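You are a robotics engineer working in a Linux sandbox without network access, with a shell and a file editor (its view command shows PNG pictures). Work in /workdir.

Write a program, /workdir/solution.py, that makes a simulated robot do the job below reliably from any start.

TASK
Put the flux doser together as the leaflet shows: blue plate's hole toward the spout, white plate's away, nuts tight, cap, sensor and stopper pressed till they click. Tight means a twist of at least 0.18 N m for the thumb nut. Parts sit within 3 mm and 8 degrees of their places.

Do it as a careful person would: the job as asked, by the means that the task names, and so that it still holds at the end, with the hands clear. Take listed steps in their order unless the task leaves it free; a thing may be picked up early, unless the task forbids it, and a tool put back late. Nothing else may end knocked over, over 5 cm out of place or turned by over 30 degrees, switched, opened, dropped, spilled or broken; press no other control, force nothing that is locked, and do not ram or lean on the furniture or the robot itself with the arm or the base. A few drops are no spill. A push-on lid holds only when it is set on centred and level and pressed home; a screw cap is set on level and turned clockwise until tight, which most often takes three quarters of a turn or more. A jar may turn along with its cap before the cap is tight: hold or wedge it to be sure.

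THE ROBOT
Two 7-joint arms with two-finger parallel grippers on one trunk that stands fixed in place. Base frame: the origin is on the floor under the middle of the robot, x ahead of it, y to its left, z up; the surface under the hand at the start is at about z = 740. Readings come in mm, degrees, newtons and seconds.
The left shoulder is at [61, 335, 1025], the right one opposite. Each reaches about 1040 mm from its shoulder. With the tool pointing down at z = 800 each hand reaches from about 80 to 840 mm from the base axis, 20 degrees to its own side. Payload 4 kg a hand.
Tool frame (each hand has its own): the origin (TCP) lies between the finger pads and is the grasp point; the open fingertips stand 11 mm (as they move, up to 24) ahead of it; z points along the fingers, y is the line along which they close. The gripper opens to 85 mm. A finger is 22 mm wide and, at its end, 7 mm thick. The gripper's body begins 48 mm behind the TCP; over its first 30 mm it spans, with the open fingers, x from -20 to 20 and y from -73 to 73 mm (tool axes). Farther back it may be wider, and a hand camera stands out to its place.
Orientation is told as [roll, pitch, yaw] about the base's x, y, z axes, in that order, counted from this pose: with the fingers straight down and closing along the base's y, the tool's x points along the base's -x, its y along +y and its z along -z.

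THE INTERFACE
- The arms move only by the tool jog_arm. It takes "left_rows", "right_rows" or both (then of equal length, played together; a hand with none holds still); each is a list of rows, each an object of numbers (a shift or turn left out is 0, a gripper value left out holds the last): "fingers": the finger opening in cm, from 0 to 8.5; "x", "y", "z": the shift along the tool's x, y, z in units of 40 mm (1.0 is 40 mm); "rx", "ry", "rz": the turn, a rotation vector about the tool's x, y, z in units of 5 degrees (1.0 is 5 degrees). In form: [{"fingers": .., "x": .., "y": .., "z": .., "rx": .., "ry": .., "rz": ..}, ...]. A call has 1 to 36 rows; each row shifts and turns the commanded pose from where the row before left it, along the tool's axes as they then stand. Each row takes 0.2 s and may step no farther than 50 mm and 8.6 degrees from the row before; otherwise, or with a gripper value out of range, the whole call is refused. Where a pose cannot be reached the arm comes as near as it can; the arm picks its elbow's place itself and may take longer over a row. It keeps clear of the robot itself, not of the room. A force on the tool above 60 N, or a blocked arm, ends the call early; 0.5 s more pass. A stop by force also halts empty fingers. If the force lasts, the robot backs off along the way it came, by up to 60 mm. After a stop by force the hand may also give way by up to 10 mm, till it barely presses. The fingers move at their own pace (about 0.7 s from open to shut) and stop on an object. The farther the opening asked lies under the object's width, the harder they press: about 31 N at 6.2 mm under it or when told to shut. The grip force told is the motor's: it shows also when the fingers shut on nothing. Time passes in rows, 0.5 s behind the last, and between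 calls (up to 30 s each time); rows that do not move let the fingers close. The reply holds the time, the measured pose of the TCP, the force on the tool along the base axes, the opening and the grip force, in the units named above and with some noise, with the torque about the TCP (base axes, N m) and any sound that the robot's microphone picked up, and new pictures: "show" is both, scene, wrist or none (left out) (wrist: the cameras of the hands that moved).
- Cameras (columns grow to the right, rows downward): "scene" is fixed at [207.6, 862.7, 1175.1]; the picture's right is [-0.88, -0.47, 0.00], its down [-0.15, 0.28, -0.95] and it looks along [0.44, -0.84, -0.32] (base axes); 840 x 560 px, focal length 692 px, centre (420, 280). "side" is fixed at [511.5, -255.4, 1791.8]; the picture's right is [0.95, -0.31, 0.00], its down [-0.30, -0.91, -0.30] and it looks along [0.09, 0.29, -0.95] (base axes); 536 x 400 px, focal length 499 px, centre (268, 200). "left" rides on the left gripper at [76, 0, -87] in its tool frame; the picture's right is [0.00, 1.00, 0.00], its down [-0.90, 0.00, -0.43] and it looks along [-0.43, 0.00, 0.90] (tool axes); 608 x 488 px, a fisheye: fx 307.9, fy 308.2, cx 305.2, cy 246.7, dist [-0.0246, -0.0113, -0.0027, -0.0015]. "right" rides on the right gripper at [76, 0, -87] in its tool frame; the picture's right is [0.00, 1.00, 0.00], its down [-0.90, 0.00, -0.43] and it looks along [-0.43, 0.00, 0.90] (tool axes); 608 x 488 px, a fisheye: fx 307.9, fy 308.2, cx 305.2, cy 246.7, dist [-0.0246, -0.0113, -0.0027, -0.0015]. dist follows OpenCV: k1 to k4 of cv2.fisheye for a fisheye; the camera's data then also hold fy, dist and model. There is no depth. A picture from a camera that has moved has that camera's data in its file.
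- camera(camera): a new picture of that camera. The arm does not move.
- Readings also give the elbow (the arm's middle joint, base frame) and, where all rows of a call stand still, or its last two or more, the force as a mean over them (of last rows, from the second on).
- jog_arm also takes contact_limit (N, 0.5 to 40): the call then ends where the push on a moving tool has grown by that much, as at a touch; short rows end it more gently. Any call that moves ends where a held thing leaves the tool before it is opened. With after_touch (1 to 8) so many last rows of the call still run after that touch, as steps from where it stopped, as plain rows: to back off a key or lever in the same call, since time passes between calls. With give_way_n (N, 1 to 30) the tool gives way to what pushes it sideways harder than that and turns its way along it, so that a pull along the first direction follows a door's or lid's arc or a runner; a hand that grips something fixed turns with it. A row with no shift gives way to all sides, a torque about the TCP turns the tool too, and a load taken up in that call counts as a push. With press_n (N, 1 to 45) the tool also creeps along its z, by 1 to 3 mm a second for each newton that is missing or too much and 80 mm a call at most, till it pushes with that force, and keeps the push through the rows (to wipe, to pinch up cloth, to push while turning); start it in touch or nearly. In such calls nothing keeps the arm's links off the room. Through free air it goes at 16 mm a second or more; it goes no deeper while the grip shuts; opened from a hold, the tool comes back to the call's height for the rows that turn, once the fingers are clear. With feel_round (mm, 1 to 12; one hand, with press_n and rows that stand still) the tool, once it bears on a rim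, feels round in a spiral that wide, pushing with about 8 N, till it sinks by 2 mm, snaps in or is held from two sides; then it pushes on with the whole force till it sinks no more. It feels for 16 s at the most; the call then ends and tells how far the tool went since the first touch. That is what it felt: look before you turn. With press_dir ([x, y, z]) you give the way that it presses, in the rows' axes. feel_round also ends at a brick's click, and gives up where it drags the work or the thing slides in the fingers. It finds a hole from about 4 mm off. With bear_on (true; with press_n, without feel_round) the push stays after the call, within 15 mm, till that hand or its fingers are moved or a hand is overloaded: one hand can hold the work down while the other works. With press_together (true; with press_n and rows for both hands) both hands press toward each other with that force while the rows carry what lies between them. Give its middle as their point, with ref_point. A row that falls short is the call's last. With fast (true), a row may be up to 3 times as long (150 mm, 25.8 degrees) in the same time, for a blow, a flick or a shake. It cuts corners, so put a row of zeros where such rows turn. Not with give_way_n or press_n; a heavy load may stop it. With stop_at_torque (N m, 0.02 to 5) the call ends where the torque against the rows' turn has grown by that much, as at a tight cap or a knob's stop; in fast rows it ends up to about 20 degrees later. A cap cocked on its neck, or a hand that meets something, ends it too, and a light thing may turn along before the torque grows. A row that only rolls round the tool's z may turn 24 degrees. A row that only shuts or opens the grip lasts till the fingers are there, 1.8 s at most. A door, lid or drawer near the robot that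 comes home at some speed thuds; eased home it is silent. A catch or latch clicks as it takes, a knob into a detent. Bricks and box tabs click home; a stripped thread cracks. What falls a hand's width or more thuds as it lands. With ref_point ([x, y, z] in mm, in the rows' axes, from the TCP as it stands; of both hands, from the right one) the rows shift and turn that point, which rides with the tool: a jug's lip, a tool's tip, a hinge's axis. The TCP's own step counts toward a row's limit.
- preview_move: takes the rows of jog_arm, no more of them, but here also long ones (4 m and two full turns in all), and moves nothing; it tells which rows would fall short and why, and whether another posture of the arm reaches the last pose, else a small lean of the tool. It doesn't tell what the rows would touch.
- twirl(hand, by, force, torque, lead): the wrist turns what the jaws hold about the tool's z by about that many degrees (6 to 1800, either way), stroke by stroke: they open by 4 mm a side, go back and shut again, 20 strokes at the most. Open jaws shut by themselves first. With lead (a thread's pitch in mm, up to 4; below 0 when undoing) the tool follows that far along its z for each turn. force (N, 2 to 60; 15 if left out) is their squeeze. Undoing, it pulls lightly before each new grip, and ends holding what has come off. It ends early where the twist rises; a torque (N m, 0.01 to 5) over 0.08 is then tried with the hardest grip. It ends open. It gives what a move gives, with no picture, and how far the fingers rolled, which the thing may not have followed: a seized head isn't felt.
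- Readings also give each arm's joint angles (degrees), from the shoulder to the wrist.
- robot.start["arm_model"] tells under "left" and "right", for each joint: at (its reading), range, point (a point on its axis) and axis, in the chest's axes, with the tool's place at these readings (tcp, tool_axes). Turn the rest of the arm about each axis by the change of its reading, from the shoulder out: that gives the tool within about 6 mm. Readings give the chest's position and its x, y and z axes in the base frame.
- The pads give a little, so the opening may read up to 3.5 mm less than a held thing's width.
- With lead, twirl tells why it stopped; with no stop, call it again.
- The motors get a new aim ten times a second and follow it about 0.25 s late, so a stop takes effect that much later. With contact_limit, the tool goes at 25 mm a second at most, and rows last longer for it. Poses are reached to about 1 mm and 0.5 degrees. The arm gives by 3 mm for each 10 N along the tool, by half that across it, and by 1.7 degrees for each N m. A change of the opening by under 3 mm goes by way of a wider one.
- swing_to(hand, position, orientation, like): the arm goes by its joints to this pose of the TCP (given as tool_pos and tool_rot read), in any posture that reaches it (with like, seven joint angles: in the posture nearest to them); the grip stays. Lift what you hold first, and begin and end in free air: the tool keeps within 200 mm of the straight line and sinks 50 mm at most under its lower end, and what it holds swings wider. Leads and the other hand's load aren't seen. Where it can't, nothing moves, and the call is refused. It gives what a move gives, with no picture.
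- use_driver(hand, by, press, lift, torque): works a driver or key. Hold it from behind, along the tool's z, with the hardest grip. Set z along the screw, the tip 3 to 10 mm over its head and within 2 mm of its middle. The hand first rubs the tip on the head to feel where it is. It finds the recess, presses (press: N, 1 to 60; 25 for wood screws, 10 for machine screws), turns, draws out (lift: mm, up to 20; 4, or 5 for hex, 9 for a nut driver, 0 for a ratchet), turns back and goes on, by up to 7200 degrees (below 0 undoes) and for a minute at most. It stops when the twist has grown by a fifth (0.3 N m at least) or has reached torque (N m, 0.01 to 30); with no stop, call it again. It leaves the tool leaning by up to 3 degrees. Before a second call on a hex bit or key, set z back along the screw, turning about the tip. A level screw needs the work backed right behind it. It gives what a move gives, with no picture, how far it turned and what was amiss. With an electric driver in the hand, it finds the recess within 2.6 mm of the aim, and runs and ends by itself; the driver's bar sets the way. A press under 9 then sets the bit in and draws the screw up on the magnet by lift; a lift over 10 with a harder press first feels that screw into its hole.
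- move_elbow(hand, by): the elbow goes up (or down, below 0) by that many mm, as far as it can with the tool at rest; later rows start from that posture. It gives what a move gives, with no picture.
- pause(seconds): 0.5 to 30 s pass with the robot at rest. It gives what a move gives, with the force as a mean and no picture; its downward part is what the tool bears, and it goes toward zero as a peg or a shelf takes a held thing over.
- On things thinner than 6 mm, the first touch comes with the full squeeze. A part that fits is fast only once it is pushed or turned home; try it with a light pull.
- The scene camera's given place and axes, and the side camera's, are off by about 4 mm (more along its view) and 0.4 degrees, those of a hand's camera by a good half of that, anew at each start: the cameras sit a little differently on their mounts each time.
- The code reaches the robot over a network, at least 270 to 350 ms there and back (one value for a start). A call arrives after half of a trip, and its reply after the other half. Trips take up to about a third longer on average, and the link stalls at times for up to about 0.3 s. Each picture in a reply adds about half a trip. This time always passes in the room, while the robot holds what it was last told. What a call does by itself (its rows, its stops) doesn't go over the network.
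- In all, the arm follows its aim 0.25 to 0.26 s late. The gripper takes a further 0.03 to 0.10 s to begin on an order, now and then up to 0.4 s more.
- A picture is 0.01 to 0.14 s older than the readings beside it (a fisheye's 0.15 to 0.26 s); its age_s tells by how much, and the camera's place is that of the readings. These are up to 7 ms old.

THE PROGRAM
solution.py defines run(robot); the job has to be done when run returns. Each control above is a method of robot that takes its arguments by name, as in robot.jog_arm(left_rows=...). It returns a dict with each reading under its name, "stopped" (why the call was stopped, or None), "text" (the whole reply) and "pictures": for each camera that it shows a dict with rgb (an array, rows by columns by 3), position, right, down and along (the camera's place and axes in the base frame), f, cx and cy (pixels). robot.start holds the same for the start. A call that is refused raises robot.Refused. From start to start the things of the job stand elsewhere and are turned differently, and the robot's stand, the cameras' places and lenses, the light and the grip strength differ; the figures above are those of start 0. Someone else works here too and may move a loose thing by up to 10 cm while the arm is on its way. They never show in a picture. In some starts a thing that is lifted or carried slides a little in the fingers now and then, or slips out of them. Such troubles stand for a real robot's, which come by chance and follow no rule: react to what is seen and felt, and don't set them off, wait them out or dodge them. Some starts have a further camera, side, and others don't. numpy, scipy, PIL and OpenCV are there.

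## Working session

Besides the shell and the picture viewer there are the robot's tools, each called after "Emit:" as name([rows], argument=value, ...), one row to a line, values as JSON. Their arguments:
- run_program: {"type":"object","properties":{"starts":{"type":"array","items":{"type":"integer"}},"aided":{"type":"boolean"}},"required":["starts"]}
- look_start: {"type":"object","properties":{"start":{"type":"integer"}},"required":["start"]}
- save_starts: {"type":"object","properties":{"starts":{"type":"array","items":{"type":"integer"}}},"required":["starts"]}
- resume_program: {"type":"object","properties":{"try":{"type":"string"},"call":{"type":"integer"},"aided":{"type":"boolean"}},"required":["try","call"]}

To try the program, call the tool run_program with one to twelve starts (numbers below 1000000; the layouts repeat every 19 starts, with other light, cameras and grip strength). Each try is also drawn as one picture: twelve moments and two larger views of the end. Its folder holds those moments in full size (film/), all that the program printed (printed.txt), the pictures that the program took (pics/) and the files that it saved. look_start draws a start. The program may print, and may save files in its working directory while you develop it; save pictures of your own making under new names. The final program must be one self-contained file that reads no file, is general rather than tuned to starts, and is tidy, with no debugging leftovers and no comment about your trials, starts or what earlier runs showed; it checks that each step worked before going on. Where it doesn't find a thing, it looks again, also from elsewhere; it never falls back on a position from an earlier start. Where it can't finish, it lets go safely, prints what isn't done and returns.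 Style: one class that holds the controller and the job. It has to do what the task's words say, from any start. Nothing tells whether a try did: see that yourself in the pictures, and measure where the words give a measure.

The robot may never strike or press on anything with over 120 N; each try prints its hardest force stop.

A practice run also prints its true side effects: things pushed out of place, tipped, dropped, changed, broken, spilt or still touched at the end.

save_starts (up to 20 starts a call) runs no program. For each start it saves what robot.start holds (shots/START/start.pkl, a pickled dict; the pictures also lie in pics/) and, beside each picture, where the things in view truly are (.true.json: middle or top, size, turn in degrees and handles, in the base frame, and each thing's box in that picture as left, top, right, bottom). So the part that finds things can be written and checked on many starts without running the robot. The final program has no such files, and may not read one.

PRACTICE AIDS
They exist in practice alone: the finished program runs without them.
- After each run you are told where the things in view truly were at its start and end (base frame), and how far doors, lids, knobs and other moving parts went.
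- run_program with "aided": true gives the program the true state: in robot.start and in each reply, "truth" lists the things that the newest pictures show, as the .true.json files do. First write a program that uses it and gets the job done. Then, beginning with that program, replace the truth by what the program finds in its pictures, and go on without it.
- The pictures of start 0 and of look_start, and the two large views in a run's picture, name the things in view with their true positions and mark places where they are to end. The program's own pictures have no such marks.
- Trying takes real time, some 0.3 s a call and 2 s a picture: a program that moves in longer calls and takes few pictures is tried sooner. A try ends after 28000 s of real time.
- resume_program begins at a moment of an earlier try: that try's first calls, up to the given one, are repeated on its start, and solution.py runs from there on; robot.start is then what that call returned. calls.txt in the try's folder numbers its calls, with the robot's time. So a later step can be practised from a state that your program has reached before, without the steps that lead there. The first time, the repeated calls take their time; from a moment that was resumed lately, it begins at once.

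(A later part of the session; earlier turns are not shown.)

```bash
cd /workdir && cat src/e_move.py src/f_plan.py
```

```text
    # ---- Moving ----

    def read(self, reply):
        self.heard += reply['text']
        for hand in SIDES:
            if f'{hand}_tool_pos' in reply:
                tool = pose_of(reply[f'{hand}_tool_pos'])
                tool[:3, :3] = Rotation.from_euler('xyz', reply[f'{hand}_tool_rot'], degrees=True).as_matrix()
                self.tool[hand] = tool @ DOWN
                self.opening[hand] = reply[f'{hand}_width']
                self.joints[hand] = reply[f'{hand}_joint angles']
                self.force[hand] = np.array(reply[f'{hand}_contact_force'], float)
        return reply

    def look(self, hand):
        picture = self.read(self.robot.camera(camera=hand))['pictures'][hand]
        return self.view_of(hand, picture, self.tool[hand], self.opening[hand])

    def reset_goal(self, hand):
        """Takes the tool's measured pose for its commanded one, which the robot doesn't tell."""
        self.goal[hand], self.doubt[hand] = self.tool[hand], 1

    def is_at(self, hand, pose):
        miss = inverse(self.tool[hand]) @ pose
        return length(miss[:3, 3]) < 9 and length(turn_of(miss)) < 4

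    def update_goal(self, hand, rows):
        """Carries the commanded pose along the rows; returns whether the tool has followed them."""
        for row in rows:
            values = np.array([row.get(key, 0) for key in ROW_KEYS])
            self.goal[hand] = self.goal[hand] @ pose_of(40 * values[:3], 5 * values[3:])
        if not self.is_at(hand, self.goal[hand]):
            self.fell_short.add(hand)
            return False
        if length(self.force[hand]) < 2.5:
            # A tool in free air shows the commanded pose, but for backlash.
            self.goal[hand] = blend(self.goal[hand], self.tool[hand], self.doubt[hand])
            self.doubt[hand] = max(0.3, self.doubt[hand] / 2)
        return True

    def jog(self, hand, rows, **options):
        """Plays any number of rows, as far as the arm follows; returns what touch stopped them, or None."""
        for first in range(0, len(rows), 36):
            batch = [{key: float(value) for key, value in row.items()} for row in rows[first:first + 36]]
            stopped = self.read(self.robot.jog_arm(**{f'{hand}_rows': batch}, **options))['stopped']
            followed = not stopped and 'press_n' not in options and self.update_goal(hand, batch)
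            if not followed:
                self.reset_goal(hand)
            self.check_hold()
            if not followed:
                return stopped
        return None

    def check_hold(self):
        if self.held and self.opening[self.held.hand] < 8:
            lost, self.held = self.held, None
            self.trail.append(self.tool[lost.hand])
            raise RuntimeError(f'the {lost.name} slipped out of the fingers')

    def follow(self, hand, poses, step=45, opening=None, **options):
        """Sets the fingers if told to, then leads the tool through these poses, easing it in and out."""
        stations = [self.goal[hand]]
        for pose in poses:
            here = stations[-1]
            count = int(max(length(pose[:3, 3] - here[:3, 3]) / step, length(turn_of(inverse(here) @ pose)) / 8)) + 1
            stations += [blend(here, pose, (i + 1) / count) for i in range(count)]
        if not options:
            stations.insert(1, blend(*stations[:2], 0.3))
            stations.insert(-1, blend(*stations[-2:], 0.75))
        rows = [] if opening is None else [{'fingers': min(opening, 85) / 10}]
        return self.jog(hand, rows + list(map(row_between, stations, stations[1:])), **options)

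    def arrive(self, hand, poses, **options):
        """Like follow, for a way that has to be free."""
        if self.follow(hand, poses, **options) or not self.is_at(hand, poses[-1]):
            raise RuntimeError(f'the {hand} hand was held up on its way')

    def go_to_level(self, hand, level, **options):
        """Moves the tool straight up or down."""
        tool = self.tool[hand]
        return self.follow(hand, [self.within_reach(hand, raised(tool, level - tool[2, 3]))], **options)

    @staticmethod
    def wrist_offset(hand, tool):
        """From the shoulder to the wrist."""
        return tool[:3, 3] - WRIST * tool[:3, 2] - np.multiply(SHOULDER, (1, SIDES[hand], 1))

    def within_reach(self, hand, tool):
        """The pose, drawn level toward the shoulder as far as it is out of reach."""
        offset = self.wrist_offset(hand, tool)
        spare = np.sqrt(max(REACH ** 2 - offset[2] ** 2, 0)) / length(offset[:2]) - 1
        return pose_of((*(offset[:2] * min(spare, 0)), 0)) @ tool

    def wrist_angles(self, hand, tool):
        """The wrist's swing and bend, and its twist from one end of its range, with the elbow up."""
        offset = self.wrist_offset(hand, tool)
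        span = length(offset)
        corner = np.arccos(np.clip((FOREARM ** 2 + span ** 2 - UPPER_ARM ** 2) / (2 * FOREARM * span), -1, 1))
        forearm = Rotation.from_euler('ZY', (np.radians(heading(offset)), np.arccos(offset[2] / span) + corner))
        local = forearm.as_matrix().T @ tool[:3, :3]
        return heading(local[:, 2]), tilt_of(local), SIDES[hand] * (heading(local[2]) + 180) % 360

    def attitude(self, hand, tool):
        """The tool's lean (a rotation vector), its yaw, and that yaw counted like the wrist's twist."""
        axis = np.cross((0, 0, -1), tool[:3, 2])
        lean = axis / (length(axis) + 1e-12) * np.degrees(np.arctan2(length(axis), -tool[2, 2]))
        yaw = heading((pose_of(turn=-lean) @ tool)[:3, 1]) - 90
        swing, _, twist = self.wrist_angles(hand, tool)
        twist = twist if abs(swing) < 110 else 180
        return lean, yaw, twist + wrap(SIDES[hand] * (yaw - heading(self.wrist_offset(hand, tool))) - twist)

    def flying_level(self, tool, points):
        """The height at which a tool in this place and attitude clears the points with its wrist and its load."""
        def top(centre, radius):
            return points[length(points[:, :2] - centre[:2]) < radius, 2].max(initial=TABLE + 58)

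        hang = max(25, length(self.held.pose[:3, 3]) + 4 if self.held else 0)
        wrist = [top(tool[:3, 3] - back * tool[:3, 2], 75) + back * tool[2, 2] + 55 for back in (180, 280)]
        return max(top(tool[:3, 3], 125) + hang + 9, *wrist)

    def travel(self, hand, target, opening=None):
        """Goes to a pose over the top of everything in the way, turning the way that the wrist allows."""
        start, target = self.tool[hand], self.within_reach(hand, target)
        (lean, yaw, twist), (new_lean, _, new_twist) = self.attitude(hand, start), self.attitude(hand, target)
        twist += 360 * round((180 - self.joints[hand][6] - twist) / 360)
        if abs(wrap(new_twist - twist)) < 25 and -15 < twist + wrap(new_twist - twist) < 375:
            new_twist = twist + wrap(new_twist - twist)
        turn = (SIDES[hand] * (new_twist - twist)
                + wrap(heading(self.wrist_offset(hand, target)) - heading(self.wrist_offset(hand, start))))
        distance = length(target[:2, 3] - start[:2, 3])
        shares = np.linspace(0, 1, int(max(distance / 35, np.hypot(turn, length(new_lean - lean)) / 7.5)) + 2)
        path = [pose_of(start[:3, 3] + share * (target[:3, 3] - start[:3, 3]), lean + share * (new_lean - lean))
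                @ spin(yaw + share * turn) @ DOWN for share in shares]
        points = self.obstacles()
        needed = np.array([self.flying_level(pose, points) for pose in path])
        needed[0], needed[-1] = max(needed[0], start[2, 3]), max(needed[-1], target[2, 3])
        needed = np.minimum(np.maximum.accumulate(needed), np.maximum.accumulate(needed[::-1])[::-1])
        needed = (needed[None] - 28 * np.abs(np.arange(len(path))[:, None] - np.arange(len(path)))).max(1)
        path = [self.within_reach(hand, raised(pose, z - pose[2, 3])) for pose, z in zip(path, needed)]
        if distance < 12 and abs(turn) < 12:
            path = []
        if abs(self.opening[hand] - (opening or 0)) < 3:
            opening = None
        if path and path[-1][2, 3] > target[2, 3] + 15:
            self.arrive(hand, path, opening=opening)
            self.arrive(hand, [target], step=10, contact_limit=8)
        else:
            self.arrive(hand, path + [target], opening=opening)

    def swing_home(self, hand):
        side = SIDES[hand]
        self.read(self.robot.swing_to(hand=hand, position=[HOME[0], side * HOME[1], HOME[2]],
                                      orientation=[0, 0, side * 45], like=HOME_JOINTS))
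        self.reset_goal(hand)
        self.fell_short.discard(hand)
        self.check_hold()

    def is_cramped(self, hand):
        _, _, elbow, _, swing, bend, _ = self.joints[hand]
        return hand in self.fell_short or abs(elbow) > 65 or abs(swing) > 120 or bend < -5

    def park(self, hand):
        """Takes a hand out of the other's way and gives its arm the usual posture."""
        home = pose_of(np.multiply(HOME, (1, SIDES[hand], 1)), (0, 0, SIDES[hand] * 45)) @ DOWN
        if self.is_cramped(hand):
            self.go_to_level(hand, HOME[2] - 30)
        elif not self.is_at(hand, home):
            self.travel(hand, home)
        if self.is_cramped(hand) or np.abs(np.subtract(self.joints[hand], HOME_JOINTS)).max() > 30:
            self.swing_home(hand)

    def use(self, hand):
        """Makes room for this hand, and eases its arm."""
        for other in sorted(SIDES, key=lambda other: other == hand):
            if other != hand or self.is_cramped(hand):
                self.park(other)
        self.active = hand

    # ---- Planning grasps ----

    def assembly(self):
        """The drive with all that sits on it, as solids in the drive's frame."""
        return [(form, x + seat[0], y + seat[1], half_x, half_y, low + seat[2], high + seat[2])
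                for name in ['drive'] + self.built for seat in [PARTS[name].seat]
                for form, x, y, half_x, half_y, low, high in PARTS[name].solids]

    def known_points(self, but=None):
        """Points all over the loose parts and the drive, but for one of them; overhangs reach down to the table."""
        things = [(PARTS[name].solids, pose) for name, pose in self.loose.items() if name != but]
        if self.drive is not None and but != 'drive':
            overhangs = [(*solid[:5], 0, solid[5]) for solid in self.assembly() if solid[2] > 30 and solid[6] > solid[5]]
            things.append((self.assembly() + overhangs, self.drive))
        return np.vstack([np.zeros((0, 3))] + [carry(pose, self.surface(solids, 6)) for solids, pose in things])

    def clearance(self, tool, opening, points):
        """How near the gripper comes to those of the points that stand above its fingertips."""
        floor = (tool @ pose_of((0, 0, self.fingertip(opening))))[2, 3] - 11 * abs(tool[2, 0])
        floor = TABLE if abs(tool[2, 0]) > 0.55 else floor
        near = length(points[:, :2] - (tool[:2, 3] - 150 * tool[:2, 2])) < 190 + 60 * abs(tool[2, 0])
        local = carry(inverse(tool), points[(points[:, 2] > floor) & near])
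        nearest = 30.0
        for form, x, y, half_x, half_y, low, high in self.gripper(opening) + CAMERA:
            outside = np.abs(local - (x, y, (low + high) / 2))
            if form == 'rod':
                outside[:, 0], outside[:, 1] = length(outside[:, :2]), 0
            outside -= (half_x, half_y, (high - low) / 2)
            nearest = (length(np.maximum(outside, 0)) + np.minimum(outside.max(1), 0)).min(initial=nearest)
        return nearest

    def body_height(self, tool):
        """How high the gripper's body and its camera stay over the table."""
        corners = [(x + side * half_x, 0, high) for _, x, _, half_x, _, _, high in self.gripper(85) + CAMERA
                   for side in (-1, 1) if high < -20]
        return carry(tool, corners)[:, 2].min() - TABLE

    def stance_cost(self, hand, tool, opening, points, headroom):
        """How awkward a tool pose is; infinite if it is out of reach or the gripper doesn't fit there."""
        offset = self.wrist_offset(hand, tool)
        stretch, steep = length(offset + (0, 0, headroom)), abs(tool[2, 0]) > 0.55
        if stretch > REACH or length(offset[:2]) < (330 if steep else 250):
            return np.inf
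        swing, bend, twist = self.wrist_angles(hand, tool)
        if abs(swing) > 100 or not 25 * steep < bend < 105:
            return np.inf
        room = min(self.clearance(tool, opening, points), self.body_height(tool) - 3)
        if room < 1:
            return np.inf
        twist = abs(twist - 180)
        return (max(0, stretch - 690) / 6 + twist / 100 + max(0, twist - (125 if steep else 150)) / 3
                + max(0, abs(swing) - 65) / 3 + max(0, bend - 90, 15 - bend) / 2 + 2 * max(0, 10 - room)
                + max(0, 10 - self.clearance(tool, opening, self.clutter)))

    def grips(self, name):
        """The ways to hold an upright part: the grip, the part's width there, and a cost."""
        found = []
        for x, y, yaw, width, tips in PARTS[name].holds:
            aside = 8 * (width == RING)
            for lean in LEANS:
                edge = pose_of((x, y, tips + (11 - aside) * np.sin(np.radians(lean))), (0, 0, yaw)) @ DOWN
                grip = edge @ pose_of(turn=(0, lean, 0)) @ pose_of((aside, 0, -self.fingertip(width)))
                found.append((grip, width, lean + np.hypot(x, y) / 10 + aside))
        return found

    def turning_grips(self, name, tilt, new_tilt):
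        """Like grips, for a tumbled part that is to rest at a new tilt: the tool leans one way, then the other."""
        _, width, low, high, floor = TUMBLES[name]
        rests = self.rest_of(name, tilt), self.rest_of(name, new_tilt)
        tips = np.mgrid[-12:13, 0:1, -8:17].reshape(3, -1).T
        corners = tips[:, None] + [(-11, 0, 0), (11, 0, 0)]
        found = []
        for yaw, lean in np.mgrid[0:360:180, -180:180:5].reshape(2, -1).T:
            frame = (pose_of((0, 0, (low + high) / 2), (0, 0, PARTS[name].holds[0][2] + yaw))
                     @ DOWN @ pose_of(turn=(0, lean, 0)))
            leans = np.array([heading([-tool[2, 2], tool[2, 0]]) for tool in (rest @ frame for rest in rests)])
            if leans.min() < -45 or leans.max() > 68:
                continue
            waist = carry(inverse(frame), np.outer(np.arange(low, high), (0, 0, 1))) - tips[:, None]
            covered = ((np.abs(waist[..., 0]) < 10) & (waist[..., 2] < -0.5) & (waist[..., 2] > -28)).sum(1)
            taking, leaving = (carry(rest @ frame, corners)[..., 2].min(1) - TABLE - 2 for rest in rests)
            costs = 2 * np.maximum(0, 16 - covered) + 2 * np.maximum(0, -leaving) + np.abs(tips[:, 0]) / 5
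            costs[(covered < 4) | (taking < 0) | (leaving < -6) | (carry(frame, corners)[..., 2].min(1) < floor)] = np.inf
            if costs.min() < np.inf:
                grip = frame @ pose_of(tips[costs.argmin()] - (0, 0, self.fingertip(width)))
                found.append((grip, width, costs.min() + (leans - 8) @ (leans - 8) / 200))
        return found

    @staticmethod
    def variants(name, pose):
        """All poses in which a part looks as it does in this one, and is gripped alike."""
        period = 360 if is_lying(pose) else PARTS[name].symmetry or 15
        return [pose @ spin(yaw) for yaw in range(0, 360, period)]

    def best_stance(self, hand, grip, opening, poses, points, headroom):
        return min(((self.stance_cost(hand, pose @ grip, opening, points, headroom), pose) for pose in poses),
                   key=lambda option: option[0])

    def seat_of(self, name):
        return self.drive @ pose_of(PARTS[name].seat)

    def nearer_hand(self, place):
        return min(SIDES, key=lambda hand: length(self.wrist_offset(hand, pose_of(place[:3, 3]) @ DOWN)))

    def obstacles(self, but=None):
        return np.vstack([self.known_points(but), self.leaflet])

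    def plan(self, name, pose):
        """The best grasp with which one hand can take a part from this pose to its seat, or None."""
        part, points = PARTS[name], self.obstacles(name)
        best = Grasp(np.inf, *[None] * 6)
        for grip, width, cost in sorted(self.grips(name), key=lambda option: option[2]) if tilt_of(pose) < 5 else ():
            upright = -grip[2, 2] > np.cos(np.radians(1 if part.fastening == 'screw' else 10))
            for hand in SIDES if upright and cost < best.cost and width != RING else ():
                picking, start = self.best_stance(hand, grip, width + 18, self.variants(name, pose), points, 15)
                if cost + picking < best.cost:
                    placing, seat = self.best_stance(hand, grip, width + 10, self.variants(name, self.seat_of(name)),
                                                     points, part.entry + 10)
                    if cost + picking + placing < best.cost:
                        best = Grasp(cost + picking + placing, hand, grip, width, start, inverse(self.drive) @ seat, None)
        return best if best.hand else None

    def pick_options(self, name, pose, grips):
        """The grasps that are possible with these grips, the best first."""
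        points, options = self.obstacles(name), []
        for grip, width, cost in grips:
            for hand in SIDES:
                picking, start = self.best_stance(hand, grip, width + 18, self.variants(name, pose), points, 15)
                if picking < np.inf:
                    options.append(Grasp(cost + picking, hand, grip, width, start, None, None))
        return sorted(options, key=lambda option: option.cost)

    def free_place(self, name, grasp, tilt=0):
        """A pose on a bare spot of the table where a part in this grasp can be put, to be taken on from there."""
        points, rest = self.obstacles(name), self.rest_of(name, tilt)
        spots = np.mgrid[380:740:15, -300:301:15].reshape(2, -1).T
        radius = length(carry(rest, self.surface(PARTS[name].solids, 10))[:, :2]).max()
        room = cKDTree(np.vstack([points, self.clutter])[:, :2]).query(spots)[0] - radius
        stretches = [length(spots - np.multiply(SHOULDER[:2], (1, SIDES[hand])))
                     for hand in (grasp.hand, self.nearer_hand(self.seat_of(name)))]
        usable = (room > 15) & (np.max(stretches, 0) < 690)
        cost = length(spots - grasp.pose[:2, 3]) + 8 * np.maximum(0, (75 if tilt else 55) - room)
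        onward = self.turning_grips(name, tilt, next_tilt(tilt)) if tilt else None
        for spot in spots[usable][np.argsort(cost[usable])][:90:3]:
            poses = [pose_of((*spot, 0), (0, 0, yaw)) @ rest for yaw in range(0, 360, 15)]
            costs = np.array([self.stance_cost(grasp.hand, pose @ grasp.grip, grasp.width + 18, points, 60)
                              + abs(wrap(heading(pose[:, 1]) - heading(grasp.pose[:, 1]))) / 30 for pose in poses])
            if tilt:
                costs += [min([option.cost for option in self.pick_options(name, pose, onward)], default=np.inf)
                          if cost < 25 else np.inf for pose, cost in zip(poses, costs)]
            best = poses[costs.argmin()]
            if costs.min() < 90 if tilt else costs.min() < 25 and self.plan(name, best):
                return best
        return None

    def plan_relay(self, name, pose):
        """A grasp that takes a part to a better spot or brings it nearer to upright, or None."""
        tilt = round(tilt_of(pose))
        for new_tilt in (next_tilt(tilt), tilt) if tilt else (0,):
            grips = self.turning_grips(name, tilt, new_tilt) if tilt else self.grips(name)
            for grasp in self.pick_options(name, pose, grips)[:4]:
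                place = self.free_place(name, grasp, new_tilt)
                if place is not None:
                    return grasp._replace(place=place)
        return None
```

```bash
cd /workdir && cat src/g_job.py src/z_run.py; cat x4.py x1.py dev.py build.py lg.py
```

```text
    # ---- Looking around ----

    def sweep(self, hand):
        """Pictures of this hand's half of the table; after a trouble they are taken from elsewhere."""
        self.use(hand)
        views, side, shift = [], SIDES[hand], 25 * (self.troubles % 3)
        for x, y, z, lean in SURVEY:
            station = pose_of((x - shift, side * (y + shift), z), (0, 0, side * 35))
            self.travel(hand, station @ pose_of(turn=(0, -lean, 0)) @ DOWN, 85)
            views.append(self.look(hand))
        self.grey[hand] = np.median([self.table_colour(view) for view in views], 0)
        return views

    def look_from(self, hand, place, twist, aside, height):
        """A picture of a place on the table, taken with this twist of the wrist."""
        self.use(hand)
        outward = heading(self.wrist_offset(hand, pose_of(place[:3, 3]) @ DOWN))
        tool = pose_of((*place[:2, 3], TABLE + height), (0, 0, outward + SIDES[hand] * twist)) @ pose_of((aside, 0, 0))
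        tool = self.within_reach(hand, tool @ DOWN)
        lift = max(0, self.flying_level(tool, self.obstacles()) - tool[2, 3])
        self.travel(hand, raised(tool, lift), None if self.held else 85)
        return self.look(hand)

    def looks_around(self, place):
        """Pictures of a place from two sides, one by one."""
        hand = self.held.hand if self.held else self.nearer_hand(place)
        for twist in (90, 270):
            yield self.look_from(hand, place, twist + 30 * (self.troubles % 3 - 1), 0, 225)

    def calibrate(self, hand, views):
        """Finds how the hand's camera sits on its mount, by adding four views of the drive to these."""
        views += [self.look_from(hand, self.drive, twist, aside, 215)
                  for twist, aside in ((40, 0), (125, 30), (215, 60), (305, 0))]
        near = [view for view in views if view.hand == hand and length(view.camera[:2, 3] - self.drive[:2, 3]) < 260]
        self.drive, share = self.fit(PARTS['drive'].solids, near, self.drive, (5, 5, 0, 0, 0, 3), (8, 6, 4, 2.5, 1.5),
                                     calibrate=True)
        if share < LIKELY:
            self.mount[hand] = np.eye(4)
            raise RuntimeError('the drive does not look the same from all sides')

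    def survey(self):
        """Finds the drive, the parts and what else is on the table."""
        self.drive, self.loose = None, {}
        for hand in SIDES:
            self.swing_home(hand)
        views = self.sweep('left') + self.sweep('right')
        charts = self.locate(['drive', 'white plate'], views, *TABLE_GRID, least=0.2)
        if 'drive' not in self.loose:
            raise RuntimeError('the drive is nowhere to be seen')
        self.drive = self.loose.pop('drive')
        self.map_clutter(charts[10], *TABLE_GRID)
        for hand in ('right', 'left'):
            self.calibrate(hand, views)
        self.drive = self.examine('drive', views, self.drive)[0]
        self.map_clutter(self.locate(list(PARTS)[1:], views, *TABLE_GRID)[10], *TABLE_GRID)
        return True

    def search(self, name):
        """Looks for a part around the places where it has been, then all over the table."""
        views, tumbled = [], len(self.trail) > 1 or self.troubles > 1
        for place in self.trail:
            for view, least in zip(self.looks_around(place), (SURE, SURE if len(self.decoys) > 1 else LIKELY)):
                views.append(view)
                self.locate([name], views, *grid_around(place), tumbled, least)
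                if name in self.loose:
                    return
        self.locate([name], views + self.sweep('left') + self.sweep('right'), *TABLE_GRID, tumbled=True)
        if name not in self.loose:
            raise RuntimeError(f'the {name} is nowhere to be seen')

    def track_drive(self, view, screens=()):
        """Corrects the pose of the drive, which slides easily; returns False if the picture shows it gone."""
        solids = self.assembly()
        match = self.match_edges(view, solids, self.drive, 3, screens)
        if match is None or len(match[0]) < 100:
            return bool(screens)
        best = self.fit(solids, [view], self.drive, (1, 1, 0, 0, 0, 0.5), (3, 2, 1.5), screens=screens)
        if best[1] < 0.52:
            guesses = [shift @ self.drive for shift in around(5)] + [self.drive @ spin(yaw) for yaw in (-3, 0, 3)]
            pose, share = best_of([self.fit(solids, [view], guess, (4, 4, 0, 0, 0, 3), (8, 6, 4, 2.5, 1.5), screens=screens)
                                   for guess in guesses])
            best = best_of([best, (pose, share - 0.04)])
        if best[1] > 0.4:
            self.drive = best[0]
        return best[1] > 0.4

    def find_drive(self):
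        """Looks for the drive where it was and around there; returns the picture that showed it."""
        views, last = [], self.drive
        for view in self.looks_around(last):
            views.append(view)
            if self.track_drive(view):
                return view
        self.locate(['drive'], views, *grid_around(last))
        if 'drive' not in self.loose:
            raise RuntimeError('the drive is nowhere to be seen')
        found = self.loose.pop('drive')
        self.drive = found if found[:, 0] @ last[:, 0] > 0 else found @ spin(180)
        return views[-1]

    def seat_score(self, name, view):
        """How well a picture shows the part on its seat; a nut may still stand higher."""
        part = PARTS[name]
        heights = (1, 3, 6) if part.fastening == 'screw' else (0,)
        return max(self.fit(part.solids, [view], raised(self.seat_of(name), height), (1, 1, 0.5, 0, 0, 2), (3, 2, 1.5))[1]
                   for height in heights)

    # ---- Handling a part ----

    def pick(self, name, grasp):
        """Takes a close look at a part and grips it."""
        hand = grasp.hand
        self.use(hand)
        self.travel(hand, raised(grasp.pose @ grasp.grip, 65), grasp.width + 18)
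        view = self.look(hand)
        pose, score = self.examine(name, [view], grasp.pose, 4)
        if self.troubles and name in TUMBLES and 180 in TUMBLES[name].tilts and not is_lying(pose):
            other, other_score = self.examine(name, [view], pose @ pose_of((0, 0, height_of(name)), (0, 180, 0)), 4)
            pose, score = best_of([(pose, score), (other, other_score + 0.025 * other[2, 2])])
        self.trail = [self.loose.pop(name)]
        if score < LIKELY:
            self.decoys.append(grasp.pose)
            raise RuntimeError(f'the {name} is not where it was')
        if length(turn_of(inverse(grasp.pose) @ pose)) > 20 or length(pose[:3, 3] - grasp.pose[:3, 3]) > 12:
            self.loose[name] = pose
            raise RuntimeError(f'the {name} lies differently than it seemed')
        tool = pose @ grasp.grip
        self.follow(hand, [self.within_reach(hand, raised(tool, 45)), tool], 10, contact_limit=5)
        if self.tool[hand][2, 3] > tool[2, 3] + 3:
            tips = [(0, side * (self.opening[hand] / 2 + 12), 10) for side in (-1, 1)]
            self.clutter = np.vstack([self.clutter, carry(tool, tips)])
            raise RuntimeError(f'something is in the way at the {name}')
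        self.jog(hand, [{'fingers': 0}])
        if abs(self.opening[hand] - grasp.width) > 4:
            raise RuntimeError(f'the fingers missed the {name}')
        held = inverse(self.tool[hand]) @ pose
        held[1, 3] = inverse(grasp.grip)[1, 3]
        self.held = Held(name, hand, held, self.opening[hand], grasp.seat, pose if grasp.place is None else grasp.place)

    def measure_held(self, view):
        """Finds how the held part sits between the fingers; it may have slid, tipped or turned there."""
        part, pose = PARTS[self.held.name], view.tool @ self.held.pose
        turn = 3 if part.symmetry else 0
        best = self.fit(part.solids, [view], pose, (2, 0.5, 0.3, 0, 0, turn), (4, 2.5, 1.5), view.tool)
        if best[1] < 0.62:
            pads = view.tool @ pose_of((0, 0, self.fingertip(self.held.width) - 4))
            guesses = [pads @ pose_of((x, 0, z), (0, tip, 0)) @ inverse(pads) @ pose for x, z, tip in
                       ((0, 0, 0), (0, 4, 0), (0, 8, 0), (4, 2, 0), (-4, 2, 0), (0, 2, 10), (0, 2, -10))]
            guesses += [pose @ spin(yaw) for yaw in (-9, 9) if turn]
            pose, share = best_of([self.fit(part.solids, [view], guess, (3, 0.5, 3, 0.3, 5, turn), (8, 4, 2.5, 1.5), view.tool)
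                                   for guess in guesses])
            best = best_of([best, (pose, share - 0.18)])
        self.held = self.held._replace(pose=inverse(view.tool) @ best[0])

    def let_go(self, hand, level):
        """Opens the fingers a little and draws the hand up."""
        self.held = None
        self.go_to_level(hand, max(level, self.tool[hand][2, 3] + 25), step=30, opening=self.opening[hand] + 10)

    def set_down(self):
        """Stands the held part on its place on the table; after a trouble it has to be found anew there."""
        name, hand, place = self.held.name, self.held.hand, self.held.place
        self.travel(hand, raised(place @ inverse(self.held.pose), 30))
        self.measure_held(self.look(hand))
        tool = place @ inverse(self.held.pose)
        self.follow(hand, [raised(tool, 15), raised(tool, -6)], 4, contact_limit=3)
        self.trail.insert(0, place)
        if not self.troubles or is_lying(place):
            self.loose[name] = place
        self.let_go(hand, self.tool[hand][2, 3] + 65)

    def aim(self):
        """Brings the held part over its seat; returns the tool's pose for the part to be home."""
        part, hand = PARTS[self.held.name], self.held.hand
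        self.travel(hand, raised(self.drive @ self.held.seat @ inverse(self.held.pose), part.entry + 16))
        view = self.look(hand)
        self.measure_held(view)
        if not self.track_drive(view, [(part.solids, view.tool @ self.held.pose)]) and self.troubles < 2:
            raise RuntimeError('the drive is not where it was')
        return self.drive @ self.held.seat @ inverse(self.held.pose)

    def lower(self, home, stop):
        """Lowers the held part, feeling it past every rim that it catches on, till it is within stop of home."""
        hand, entry = self.held.hand, PARTS[self.held.name].entry
        path = [self.within_reach(hand, raised(home, entry + 6)), raised(home, entry + 2), raised(home, -4)]
        for _ in range(4):
            before = self.tool[hand][2, 3]
            self.follow(hand, path, 5, contact_limit=7)
            if self.tool[hand][2, 3] - home[2, 3] > stop:
                self.jog(hand, [{}] * 3, press_n=10, feel_round=3)
            if self.tool[hand][2, 3] - home[2, 3] <= stop:
                return
            if len(path) == 1 and self.tool[hand][2, 3] > before - 2:
                break
            path = [pose_of((*self.tool[hand][:2, 3], home[2, 3] - 4), turn_of(home))]
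        raise RuntimeError(f'the {self.held.name} does not go in')

    def press_till_click(self):
        forces = [16, 24, 32]
        while not re.search('heard:.*(snap|click)', self.heard):
            if not forces:
                raise RuntimeError(f'the {self.held.name} did not click')
            self.jog(self.held.hand, [{}] * 5, press_n=forces.pop(0))

    def mount_held(self):
        """Puts the held part on its seat and makes it fast."""
        name, hand = self.held.name, self.held.hand
        part = PARTS[name]
        home = self.aim()
        self.heard = ''
        if part.fastening == 'slide':
            # The fingers don't fit into the white plate's ring; the shaft guides the part the last bit.
            self.lower(raised(home, 9), 0)
        else:
            self.lower(home, {'rest': 3, 'click': 5, 'screw': 9}[part.fastening])
        if part.fastening == 'click':
            self.press_till_click()
        self.held = None
        self.trail.append(self.drive)
        if part.fastening == 'screw':
            self.run_down(name, hand)
        self.let_go(hand, TABLE + 210)
        view = self.look(hand)
        self.track_drive(view, [(part.solids, self.seat_of(name))])
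        if self.seat_score(name, view) < 0.2:
            raise RuntimeError(f'the {name} does not show on its seat')

    def is_mounted(self, name):
        """Whether a part that left the fingers over the drive has come to sit in its place."""
        if not self.trail or length(self.trail[-1][:2, 3] - self.drive[:2, 3]) > 70:
            return False
        view = self.find_drive()
        return (self.seat_score(name, view) > 0.3
                and self.colour_share(name, [view], self.seat_of(name)) > 0.5 * COLOURS[PARTS[name].colour][4])

    def install(self, name):
        """Takes a part to its seat or, if no hand can, to a better spot; returns whether it is mounted."""
        if name not in self.loose:
            if self.is_mounted(name):
                self.built.append(name)
                return True
            self.search(name)
        grasp = self.plan(name, self.loose[name]) or self.plan_relay(name, self.loose[name])
        if grasp is None:
            self.trail = [self.loose.pop(name)]
            self.decoys += self.trail
            raise RuntimeError(f'the {name} cannot be gripped where it lies')
        self.pick(name, grasp)
        if grasp.seat is None:
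            self.set_down()
            return False
        self.mount_held()
        self.built.append(name)
        return True

    # ---- The nuts ----

    def nut_stance(self, name, hand, height):
        """The tool's pose for turning a nut that stands this high over its seat."""
        grip = self.grips(name)[0][0]
        position = carry(self.seat_of(name), grip[:3, 3] + (0, 0, height))
        return pose_of(position, (0, 0, self.attitude(hand, self.goal[hand])[1])) @ DOWN

    def run_down(self, name, hand):
        """Runs a nut down its stud in long strokes of the wrist, till it is about to touch the holder."""
        step, to_go = 23.5, FREE_THREAD
        lead = THREAD_PITCH * step / 360
        self.follow(hand, [self.nut_stance(name, hand, to_go)], opening=36)
        for _ in range(11):
            back = int((160 + SIDES[hand] * self.joints[hand][6]) / step)
            self.jog(hand, [{'fingers': 3.6}] + [{'rz': -step / 5}] * back)
            count = min(round(to_go / lead), int((160 - SIDES[hand] * self.joints[hand][6]) / step))
            centring = row_between(self.goal[hand], self.nut_stance(name, hand, 0.6 + to_go))
            before = heading(self.tool[hand][:, 0])
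            self.jog(hand, [centring, {'fingers': 2.3}] + [{'z': lead / 40, 'rz': step / 5}] * count, stop_at_torque=0.22)
            to_go -= THREAD_PITCH * (wrap(before - heading(self.tool[hand][:, 0]) - 160) + 160) / 360
            if to_go < 2 * lead:
                return

    def turn_nut(self, name, by):
        """Turns a nut on its stud till it is tight, or back by so many degrees; returns how far it went."""
        hand = self.nearer_hand(self.drive)
        self.use(hand)
        outward = heading(self.wrist_offset(hand, self.seat_of(name) @ DOWN))
        self.travel(hand, pose_of(carry(self.seat_of(name), (0, 0, 65)), (0, 0, outward + 180)) @ DOWN, 38)
        self.track_drive(self.look(hand))
        stance = self.nut_stance(name, hand, 1)
        self.follow(hand, [raised(stance, 25), stance], 10, contact_limit=6)
        if self.tool[hand][2, 3] > stance[2, 3] + 4:
            raise RuntimeError(f'the fingers do not get round the {name}')
        rolled = 0
        for _ in range(4):
            text = self.read(self.robot.twirl(hand=hand, by=by, torque=TIGHT if by > 0 else 2 * TIGHT,
                                              lead=THREAD_PITCH * np.sign(by)))['text']
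            self.reset_goal(hand)
            rolled += sum(abs(float(angle)) for angle in re.findall(r'rolled: (-?[\d.]+)', text))
            slipped = re.search(r'at about ([\d.]+) N', text)
            if by < 0 or 'torque asked for' in text or slipped and float(slipped.group(1)) > 0.22:
                self.let_go(hand, TABLE + 225)
                return rolled
        raise RuntimeError(f'the {name} does not get tight')

    def holder_tilt(self, hand):
        """By how many degrees the holder's end under the first nut lies lower than the other."""
        view = self.look(hand)
        self.track_drive(view)
        seat, nuts = self.seat_of('holder'), [(NUT.solids, self.seat_of(name)) for name in NUTS]
        pose, _ = best_of([self.fit(PARTS['holder'].solids, [view], seat @ pose_of((0, 0, abs(tilt) / 2), (0, tilt, 0)),
                                    (1, 1, 1, 0.3, 2, 0.5), (4, 2.5, 1.5), screens=nuts) for tilt in (-3, 0, 3)])
        return turn_of(inverse(seat) @ pose)[1]

    def tighten_nuts(self):
        """Tightens the nuts in turn; the holder rocks on the barrel, so neither may run ahead."""
        order = NUTS[::-1]
        for _ in range(3):
            for turn, name in enumerate(order * 2):
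                if self.turn_nut(name, 900) < 45 and turn:
                    break
            tilt = self.holder_tilt(self.active)
            if abs(tilt) < 1.1:
                return True
            order = NUTS[::-1] if tilt > 0 else NUTS
            self.turn_nut(order[1], -(12 * np.radians(abs(tilt)) + 0.6) / THREAD_PITCH * 360)
        raise RuntimeError('the holder does not come level')

    # ---- The job ----

    def recover(self):
        """Frees the working hand after a trouble, letting go of what is stuck, and looks after the drive."""
        hand = self.active
        at_drive = self.drive is not None and length(self.tool[hand][:2, 3] - self.drive[:2, 3]) < 70
        level = max(self.tool[hand][2, 3], TABLE + (225 if at_drive else 95))
        if not self.held or self.go_to_level(hand, level, step=15, contact_limit=10):
            self.trail += [self.tool[hand]] if self.held else []
            self.let_go(hand, level)
        self.use(hand)
        if self.held:
            self.set_down()
        if self.drive is not None:
            self.find_drive()

    def persist(self, step, attempts):
        """Repeats a step, clearing up after each trouble, till it tells that it is done; returns whether it is."""
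        self.trail, self.decoys, self.troubles, troubled = [], [], 0, False
        for _ in range(attempts):
            try:
                if troubled:
                    troubled = False
                    self.recover()
                if step():
                    return True
            except (RuntimeError, ValueError, self.robot.Refused) as trouble:
                print(f'Trouble: {trouble}.')
                self.troubles, troubled = self.troubles + 1, True
        return False

    def withdraw(self):
        """Puts back what is still held and takes both hands clear."""
        if self.held:
            self.set_down()
        self.let_go(self.active, TABLE)
        for hand in SIDES:
            self.park(hand)
        return True

    def assemble(self):
        steps = [('finding the drive', self.survey, 4)]
        for name in list(PARTS)[1:]:
            steps.append((f'mounting the {name}', partial(self.install, name), 12))
            if name == NUTS[-1]:
                steps.append(('tightening the nuts', self.tighten_nuts, 3))
        while steps and self.persist(*steps[0][1:]):
            steps.pop(0)
        self.persist(self.withdraw, 4)
        print(f'Not done: {", ".join(step[0] for step in steps)}.' if steps else 'The flux doser is assembled.')


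def run(robot):
    Assembler(robot).assemble()
class Clumsy(Dev):
    def jog(s, hand, rows, **options):
        if s.held and s.held.name in s.to_drop and len(rows) > 7 and not options:
            s.to_drop.remove(s.held.name)
            k = int(s.rng.integers(3, min(len(rows), 15)))
            log('######## drop', s.held.name, 'at row', k, 'of', len(rows))
            _print('drop', s.held.name, k, len(rows))
            rows = rows[:k] + [dict(rows[k], fingers=(s.held.width + 8) / 10)] + rows[k + 1:k + 3] + [{'fingers': 0}]
            s.read(s.robot.jog_arm(**{hand + '_rows': [{a: float(b) for a, b in r.items()} for r in rows]}))
            s.reset_goal(hand)
            if s.opening[hand] > 8: s.read(s.robot.jog_arm(**{hand + '_rows': [{'fingers': 0.0}]}))
            s.check_hold()
            return None
        return Dev.jog(s, hand, rows, **options)
def run(robot):
    Spy.cap = 1700
    A = Clumsy(Spy(robot)); A.rng = np.random.default_rng(int(robot.start['left_tool_pos'][0] * 10 + robot.start['right_tool_pos'][2] * 1000))
    A.to_drop = [str(n) for n in A.rng.choice(list(PARTS)[1:], 5, replace=False)]
    try: A.assemble()
    except Exception: traceback.print_exc(file=sys.stdout)
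def run(robot):
    try: make(robot).assemble()
    except Exception: traceback.print_exc(file=sys.stdout)


# ======== development harness ========
import pickle, os, time as _time, traceback, sys
np.set_printoptions(suppress=True, precision=2, linewidth=200)
LOG = open('log.txt', 'w')
def log(*a): _print(*a, file=LOG, flush=True)
_print = print
def print(*a, **k):
    if 'file' not in k: log('!!', *a)
    e = sys.exc_info()[1]
    if e is not None and not isinstance(e, RuntimeError): log(traceback.format_exc())
    _print(*a, **k)
def p6(T): return np.r_[T[:3, 3], turn_of(T)]
def t6(T): return np.r_[T[:3, 3], Rotation.from_matrix((T @ DOWN)[:3, :3]).as_euler('xyz', degrees=True)]
class Timeout(Exception): pass
class Spy:
    cap = 1450
    def __init__(s, robot, n=0): s.r = robot; s.start = robot.start; s.Refused = robot.Refused; s.n = n; s.last = None; s.told = 0
    def __getattr__(s, k):
        f = getattr(s.r, k)
        def g(**a):
            r = f(**a); s.n += 1; s.last = r
            if r.get('time', 0) > s.cap: raise Timeout()
            h = a.get('hand') or a.get('camera') or ('left' if 'left_rows' in a else 'right')
            b = {x: (len(v) if x.endswith('rows') else v) for x, v in a.items() if x not in ('hand', 'like', 'position', 'orientation')}
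            known = [l for l in r.get('text', '').split('\n') if l.strip() and not l.startswith(('left_', 'right_', 'time', 'chest', 'left joints', 'right joints', 'truth', 'stops so'))]
            txt = ' | '.join(known)
            if 'the force on the tool changed by as much' in txt: txt = txt.split('stopped in')[0] + 'TOUCH ' + txt.split('stopped in row ')[1][:2]
            if h + '_tool_pos' in r and k != 'camera':
                F = np.array(r[h + '_contact_force'])
                log('#%d' % s.n, int(r['time']), k[:3], h[0], *['%s=%s' % (x[-4:], v) for x, v in b.items()], *r[h + '_tool_pos'], '/', *r[h + '_tool_rot'], *(['F', *F, 'T', *r[h + '_wrist_torque']] if length(F) > 2.5 else []), 'w%s' % r[h + '_width'], *(['q', *[int(q) for q in r[h + '_joint angles']]] if max(map(abs, r[h + '_tool_rot'][:2])) > 34 or abs(r[h + '_joint angles'][2]) > 65 or abs(r[h + '_joint angles'][4]) > 120 or r[h + '_joint angles'][5] < 0 else []), txt[:500])
            elif k != 'camera': log('#%d' % s.n, k, h, txt)
            return r
        return g
class Dev(Assembler):
    quiet = False
    def look(s, hand):
        v = Assembler.look(s, hand)
        pickle.dump((tuple(v), s.mount, s.grey, s.drive, s.built, s.held and tuple(s.held), s.loose), open('v%03d.pkl' % s.robot.n, 'wb'))
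        s.truth = s.robot.last.get('truth') or []
        if s.truth: pickle.dump(s.truth, open('t%03d.pkl' % s.robot.n, 'wb'))
        return v
    def true_of(s, name, pose):
        key = {'blue plate': 'outlet', 'white plate': 'inlet', 'wheel': 'pocket', 'first nut': 'nut', 'second nut': 'nut'}.get(name, name)
        mid = carry(pose, (0, 15.5 * (name == 'holder'), height_of(name) / 2 + .5))
        c = [t for t in getattr(s, 'truth', []) if key in t['name']]
        if not c: return 'no truth'
        t = min(c, key=lambda t: length(t['centre'] - mid))
        return 'TRUE %s off %s tilt %s' % (name, np.round(t['centre'] - mid, 1), t.get('tilt'))
    def measure_held(s, view):
        p = s.held.pose; s.fits = []; Assembler.measure_held(s, view); d = s.held.pose @ inverse(p)
        log('   held@%d' % s.robot.n, 'moved', (s.held.pose - p)[:3, 3], turn_of(d), 'shares', s.fits[0], max(s.fits), s.true_of(s.held.name, view.tool @ s.held.pose), 'own tilt %.1f' % tilt_of(view.tool @ s.held.pose))
    def track_drive(s, view, screens=()):
        p = s.drive; s.fits = []; r = Assembler.track_drive(s, view, screens)
        log('   drive@%d' % s.robot.n, r, (s.drive - p)[:2, 3], '%.2f' % turn_of(inverse(p) @ s.drive)[2], 'shares', s.fits[:1], max(s.fits, default=None), s.true_of('drive', s.drive)[10:26]); return r
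    def seat_score(s, name, view):
        r = Assembler.seat_score(s, name, view); log('   seated@%d %.2f col %.2f' % (s.robot.n, r, s.colour_share(name, [view], s.seat_of(name))), s.true_of(name, s.seat_of(name))); return r
    def holder_tilt(s, hand):
        r = Assembler.holder_tilt(s, hand); log('   holder tilt %.2f' % r, *[s.true_of(n, s.seat_of(n)) for n in ('holder',) + NUTS]); return r
    def fit(s, solids, views, pose, *a, **k):
        r = Assembler.fit(s, solids, views, pose, *a, **k); s.fits = getattr(s, 'fits', [])[-50:] + [round(r[1], 2)]
        if k.get('calibrate'): log('   calibrated', round(r[1], 2), p6(s.mount[views[0].hand]))
        return r
    def examine(s, kind, views, pose, scatter=0):
        r = Assembler.examine(s, kind, views, pose, scatter)
        if scatter and len(views) == 1: log('   close@%d' % s.robot.n, (r[0] - pose)[:2, 3], '%.1f score %.2f' % (turn_of(r[0] @ inverse(pose))[2], r[1]), s.true_of(kind, r[0]))
        return r
    def detect(s, name, tilt, views, *a):
        r = Assembler.detect(s, name, tilt, views, *a)
        if s.drive is not None or r[1] < .5: log('   detect@%d' % s.robot.n, name, tilt, '%.2f' % r[1], *([] if r[0] is None else [r[0][:2, 3], s.true_of(name, r[0])]))
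        return r
    def pick(s, name, g):
        log('== pick', name, round(g.cost, 1), g.hand, t6(g.grip), 'at', g.pose[:3, 3], 'tilt %d' % tilt_of(g.pose), *([] if g.place is None else ['to', g.place[:3, 3], 'tilt %d' % tilt_of(g.place)])); return Assembler.pick(s, name, g)
    def update_goal(s, hand, rows):
        r = Assembler.update_goal(s, hand, rows)
        if not r: log('   FELL SHORT', t6(s.goal[hand]))
        return r
    def aim(s):
        home = Assembler.aim(s); log('   home', t6(home)); return home
    def persist(s, step, attempts=5):
        t = _time.process_time(); r = Assembler.persist(s, step, attempts)
        tag = step.args[-1] if hasattr(step, 'args') else step.__name__
        pickle.dump({k: v for k, v in s.__dict__.items() if k not in ('robot', 'held', 'heard', 'rng')}, open('state_%d.pkl' % s.robot.n, 'wb')); log('CHECKPOINT', tag, r, s.robot.n, 'cpu %d' % (_time.process_time() - t))
        return r
def make(robot, resume=None):
    A = Dev(Spy(robot, int(resume.split('_')[-1][:-4]) if resume else 0))
    if resume:
        A.__dict__.update(pickle.load(open(resume, 'rb'))); A.read(robot.start)
        for h in SIDES: A.reset_goal(h)
    return A
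import sys,glob
src=''.join(open(f).read() for f in sorted(glob.glob('/workdir/src/[a-y]*.py')))
if len(sys.argv)>1: src+=open('/workdir/dev.py').read()+open(sys.argv[1]).read()
else: src+=open('/workdir/src/z_run.py').read()
compile(src,'solution.py','exec'); open('/workdir/solution.py','w').write(src); print(len(src.splitlines()),'lines')
import sys,re,glob
d=glob.glob('/workdir/runs/%03d_start%s'%(int(sys.argv[1]),sys.argv[2]))[0]
a,b=(int(sys.argv[3]),int(sys.argv[4])) if len(sys.argv)>4 else (0,9999)
n=0
for l in open(d+'/log.txt'):
    m=re.match(r'#(\d+)|   \w+@(\d+)',l)
    if m: n=int(m.group(1) or m.group(2))
    if a<=n<=b: print(re.sub(r'\s+',' ',l.rstrip()).replace('; the commanded pose is now the measured one','').replace('the left tool went since the first touch','went').replace('the right tool went since the first touch','went')[:200])
```

```bash
cd /workdir && python3 build.py && cp -r src src_017 && for s in 99 96; do echo "=== $s"; grep -nE '^(==|!!|####|CHECK)' runs/017_start$s/log.txt | cut -c1-150 | tail -32; done
```

```text
1355 lines
=== 99
201:== pick holder 4.6 right [-31.   0.  22.   0.   0.   0.] at [ 578.95 -442.34  740.  ] tilt 0
215:CHECKPOINT holder True 171 cpu 6
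216:== pick first nut 0.1 right [ 0.   0.  28.7  0.   0.   0. ] at [ 685.   -141.88  740.  ] tilt 0
248:CHECKPOINT first nut True 199 cpu 2
249:== pick second nut 0.1 right [ 0.   0.  28.7  0.   0.   0. ] at [ 599.15 -234.19  740.  ] tilt 0
254:######## drop second nut at row 10 of 15
256:!! Trouble: the second nut slipped out of the fingers.
270:== pick second nut 0.0 right [ 0.   0.  28.7  0.   0.   0. ] at [ 424.97 -160.12  740.  ] tilt 0
274:!! Trouble: the second nut lies differently than it seemed.
279:== pick second nut 48.5 left [-14.29   0.    -7.64 180.   -60.   180.  ] at [ 421.72 -159.85  755.8 ] tilt 180 to [ 431.84 -161.05  752.95] tilt 8
283:!! Trouble: the second nut lies differently than it seemed.
287:== pick second nut 0.0 right [ 0.   0.  28.7  0.   0.   0. ] at [ 419.84 -160.29  740.  ] tilt 0
292:!! Trouble: the second nut lies differently than it seemed.
297:== pick second nut 48.5 left [-14.29   0.    -7.64 180.   -60.   180.  ] at [ 421.42 -159.92  755.8 ] tilt 180 to [ 431.84 -161.05  752.95] tilt 8
301:!! Trouble: the second nut lies differently than it seemed.
305:== pick second nut 0.0 right [ 0.   0.  28.7  0.   0.   0. ] at [ 420.   -160.19  740.  ] tilt 0
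310:!! Trouble: the second nut lies differently than it seemed.
315:== pick second nut 48.6 left [-14.29   0.    -7.64 180.   -60.   180.  ] at [ 421.41 -159.77  755.8 ] tilt 180 to [ 431.84 -161.05  752.95] tilt 8
319:!! Trouble: the second nut lies differently than it seemed.
323:== pick second nut 0.0 right [ 0.   0.  28.7  0.   0.   0. ] at [ 419.89 -160.23  740.  ] tilt 0
328:!! Trouble: the second nut lies differently than it seemed.
333:== pick second nut 48.5 left [-14.29   0.    -7.64 180.   -60.   180.  ] at [ 421.49 -159.95  755.8 ] tilt 180 to [ 431.84 -161.05  752.95] tilt 8
337:!! Trouble: the second nut lies differently than it seemed.
341:== pick second nut 0.0 right [ 0.   0.  28.7  0.   0.   0. ] at [ 419.94 -160.18  740.  ] tilt 0
346:!! Trouble: the second nut lies differently than it seemed.
351:== pick second nut 48.6 left [-14.29   0.    -7.64 180.   -60.   180.  ] at [ 421.26 -159.68  755.8 ] tilt 180 to [ 431.84 -161.05  752.95] tilt 8
355:!! Trouble: the second nut lies differently than it seemed.
359:== pick second nut 0.0 right [ 0.   0.  28.7  0.   0.   0. ] at [ 419.79 -160.    740.  ] tilt 0
364:!! Trouble: the second nut lies differently than it seemed.
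365:CHECKPOINT second nut False 275 cpu 43
368:CHECKPOINT withdraw True 277 cpu 0
369:!! Not done: mounting the second nut, tightening the nuts, mounting the stopper, mounting the sensor.
=== 96
231:== pick first nut 0.1 right [ 0.   0.  28.7  0.   0.   0. ] at [626.05 -71.51 740.  ] tilt 0
236:!! Trouble: the first nut lies differently than it seemed.
240:== pick first nut 48.5 right [-14.29   0.    -7.64 180.   -60.   180.  ] at [626.29 -69.66 755.8 ] tilt 180 to [661.05 -68.16 752.95] tilt 89
245:!! Trouble: the first nut lies differently than it seemed.
249:== pick first nut 0.1 right [ 0.   0.  28.7  0.   0.   0. ] at [626.38 -71.41 740.  ] tilt 0
254:!! Trouble: the first nut lies differently than it seemed.
258:== pick first nut 48.5 right [-14.29   0.    -7.64 180.   -60.   180.  ] at [626.45 -69.58 755.8 ] tilt 180 to [661.05 -68.16 752.95] tilt 89
263:!! Trouble: the first nut lies differently than it seemed.
267:== pick first nut 0.1 right [ 0.   0.  28.7  0.   0.   0. ] at [626.38 -71.4  740.  ] tilt 0
272:!! Trouble: the first nut lies differently than it seemed.
276:== pick first nut 48.5 right [-14.29   0.    -7.64 180.   -60.   180.  ] at [626.46 -69.72 755.8 ] tilt 180 to [661.05 -68.16 752.95] tilt 89
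288:== pick first nut 39.1 right [-17.49   0.    22.47   0.    65.   180.  ] at [661.05 -68.16 752.95] tilt 89 to [665. -75. 740.] tilt 0
303:== pick first nut 0.1 right [ 0.   0.  28.7  0.   0.   0. ] at [665.28 -74.26 740.  ] tilt 0
338:CHECKPOINT first nut True 261 cpu 66
339:== pick second nut 0.5 right [ 0.   0.  28.7  0.   0.   0. ] at [ 347.76 -252.86  740.  ] tilt 0
373:CHECKPOINT second nut True 291 cpu 2
401:CHECKPOINT tighten_nuts True 317 cpu 4
402:== pick stopper 0.1 right [ 0.   0.  39.7  0.   0.   0. ] at [592.31   6.97 740.  ] tilt 0
408:######## drop stopper at row 8 of 13
410:!! Trouble: the stopper slipped out of the fingers.
421:== pick stopper 57.5 left [-18.82   0.    21.98   0.    65.   180.  ] at [479.81  37.1  756.24] tilt 108 to [485.  45. 740.] tilt 0
434:== pick stopper 0.1 right [ 0.   0.  39.7  0.   0.   0. ] at [484.45  44.87 740.  ] tilt 0
442:!! Trouble: the stopper slipped out of the fingers.
450:== pick stopper 0.1 right [ 0.   0.  39.7  0.   0.   0. ] at [485.28  45.54 740.  ] tilt 0
466:CHECKPOINT stopper True 367 cpu 10
467:== pick sensor 0.2 right [ 0.   0.  48.1  0.   0.   0. ] at [ 350.17 -328.66  740.  ] tilt 0
473:######## drop sensor at row 12 of 13
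483:!! Trouble: the sensor does not go in.
495:== pick sensor 0.2 right [ 0.   0.  48.1  0.   0.   0. ] at [ 350.07 -328.47  740.  ] tilt 0
508:CHECKPOINT sensor True 398 cpu 5
512:CHECKPOINT withdraw True 401 cpu 0
513:!! The flux doser is assembled.
```

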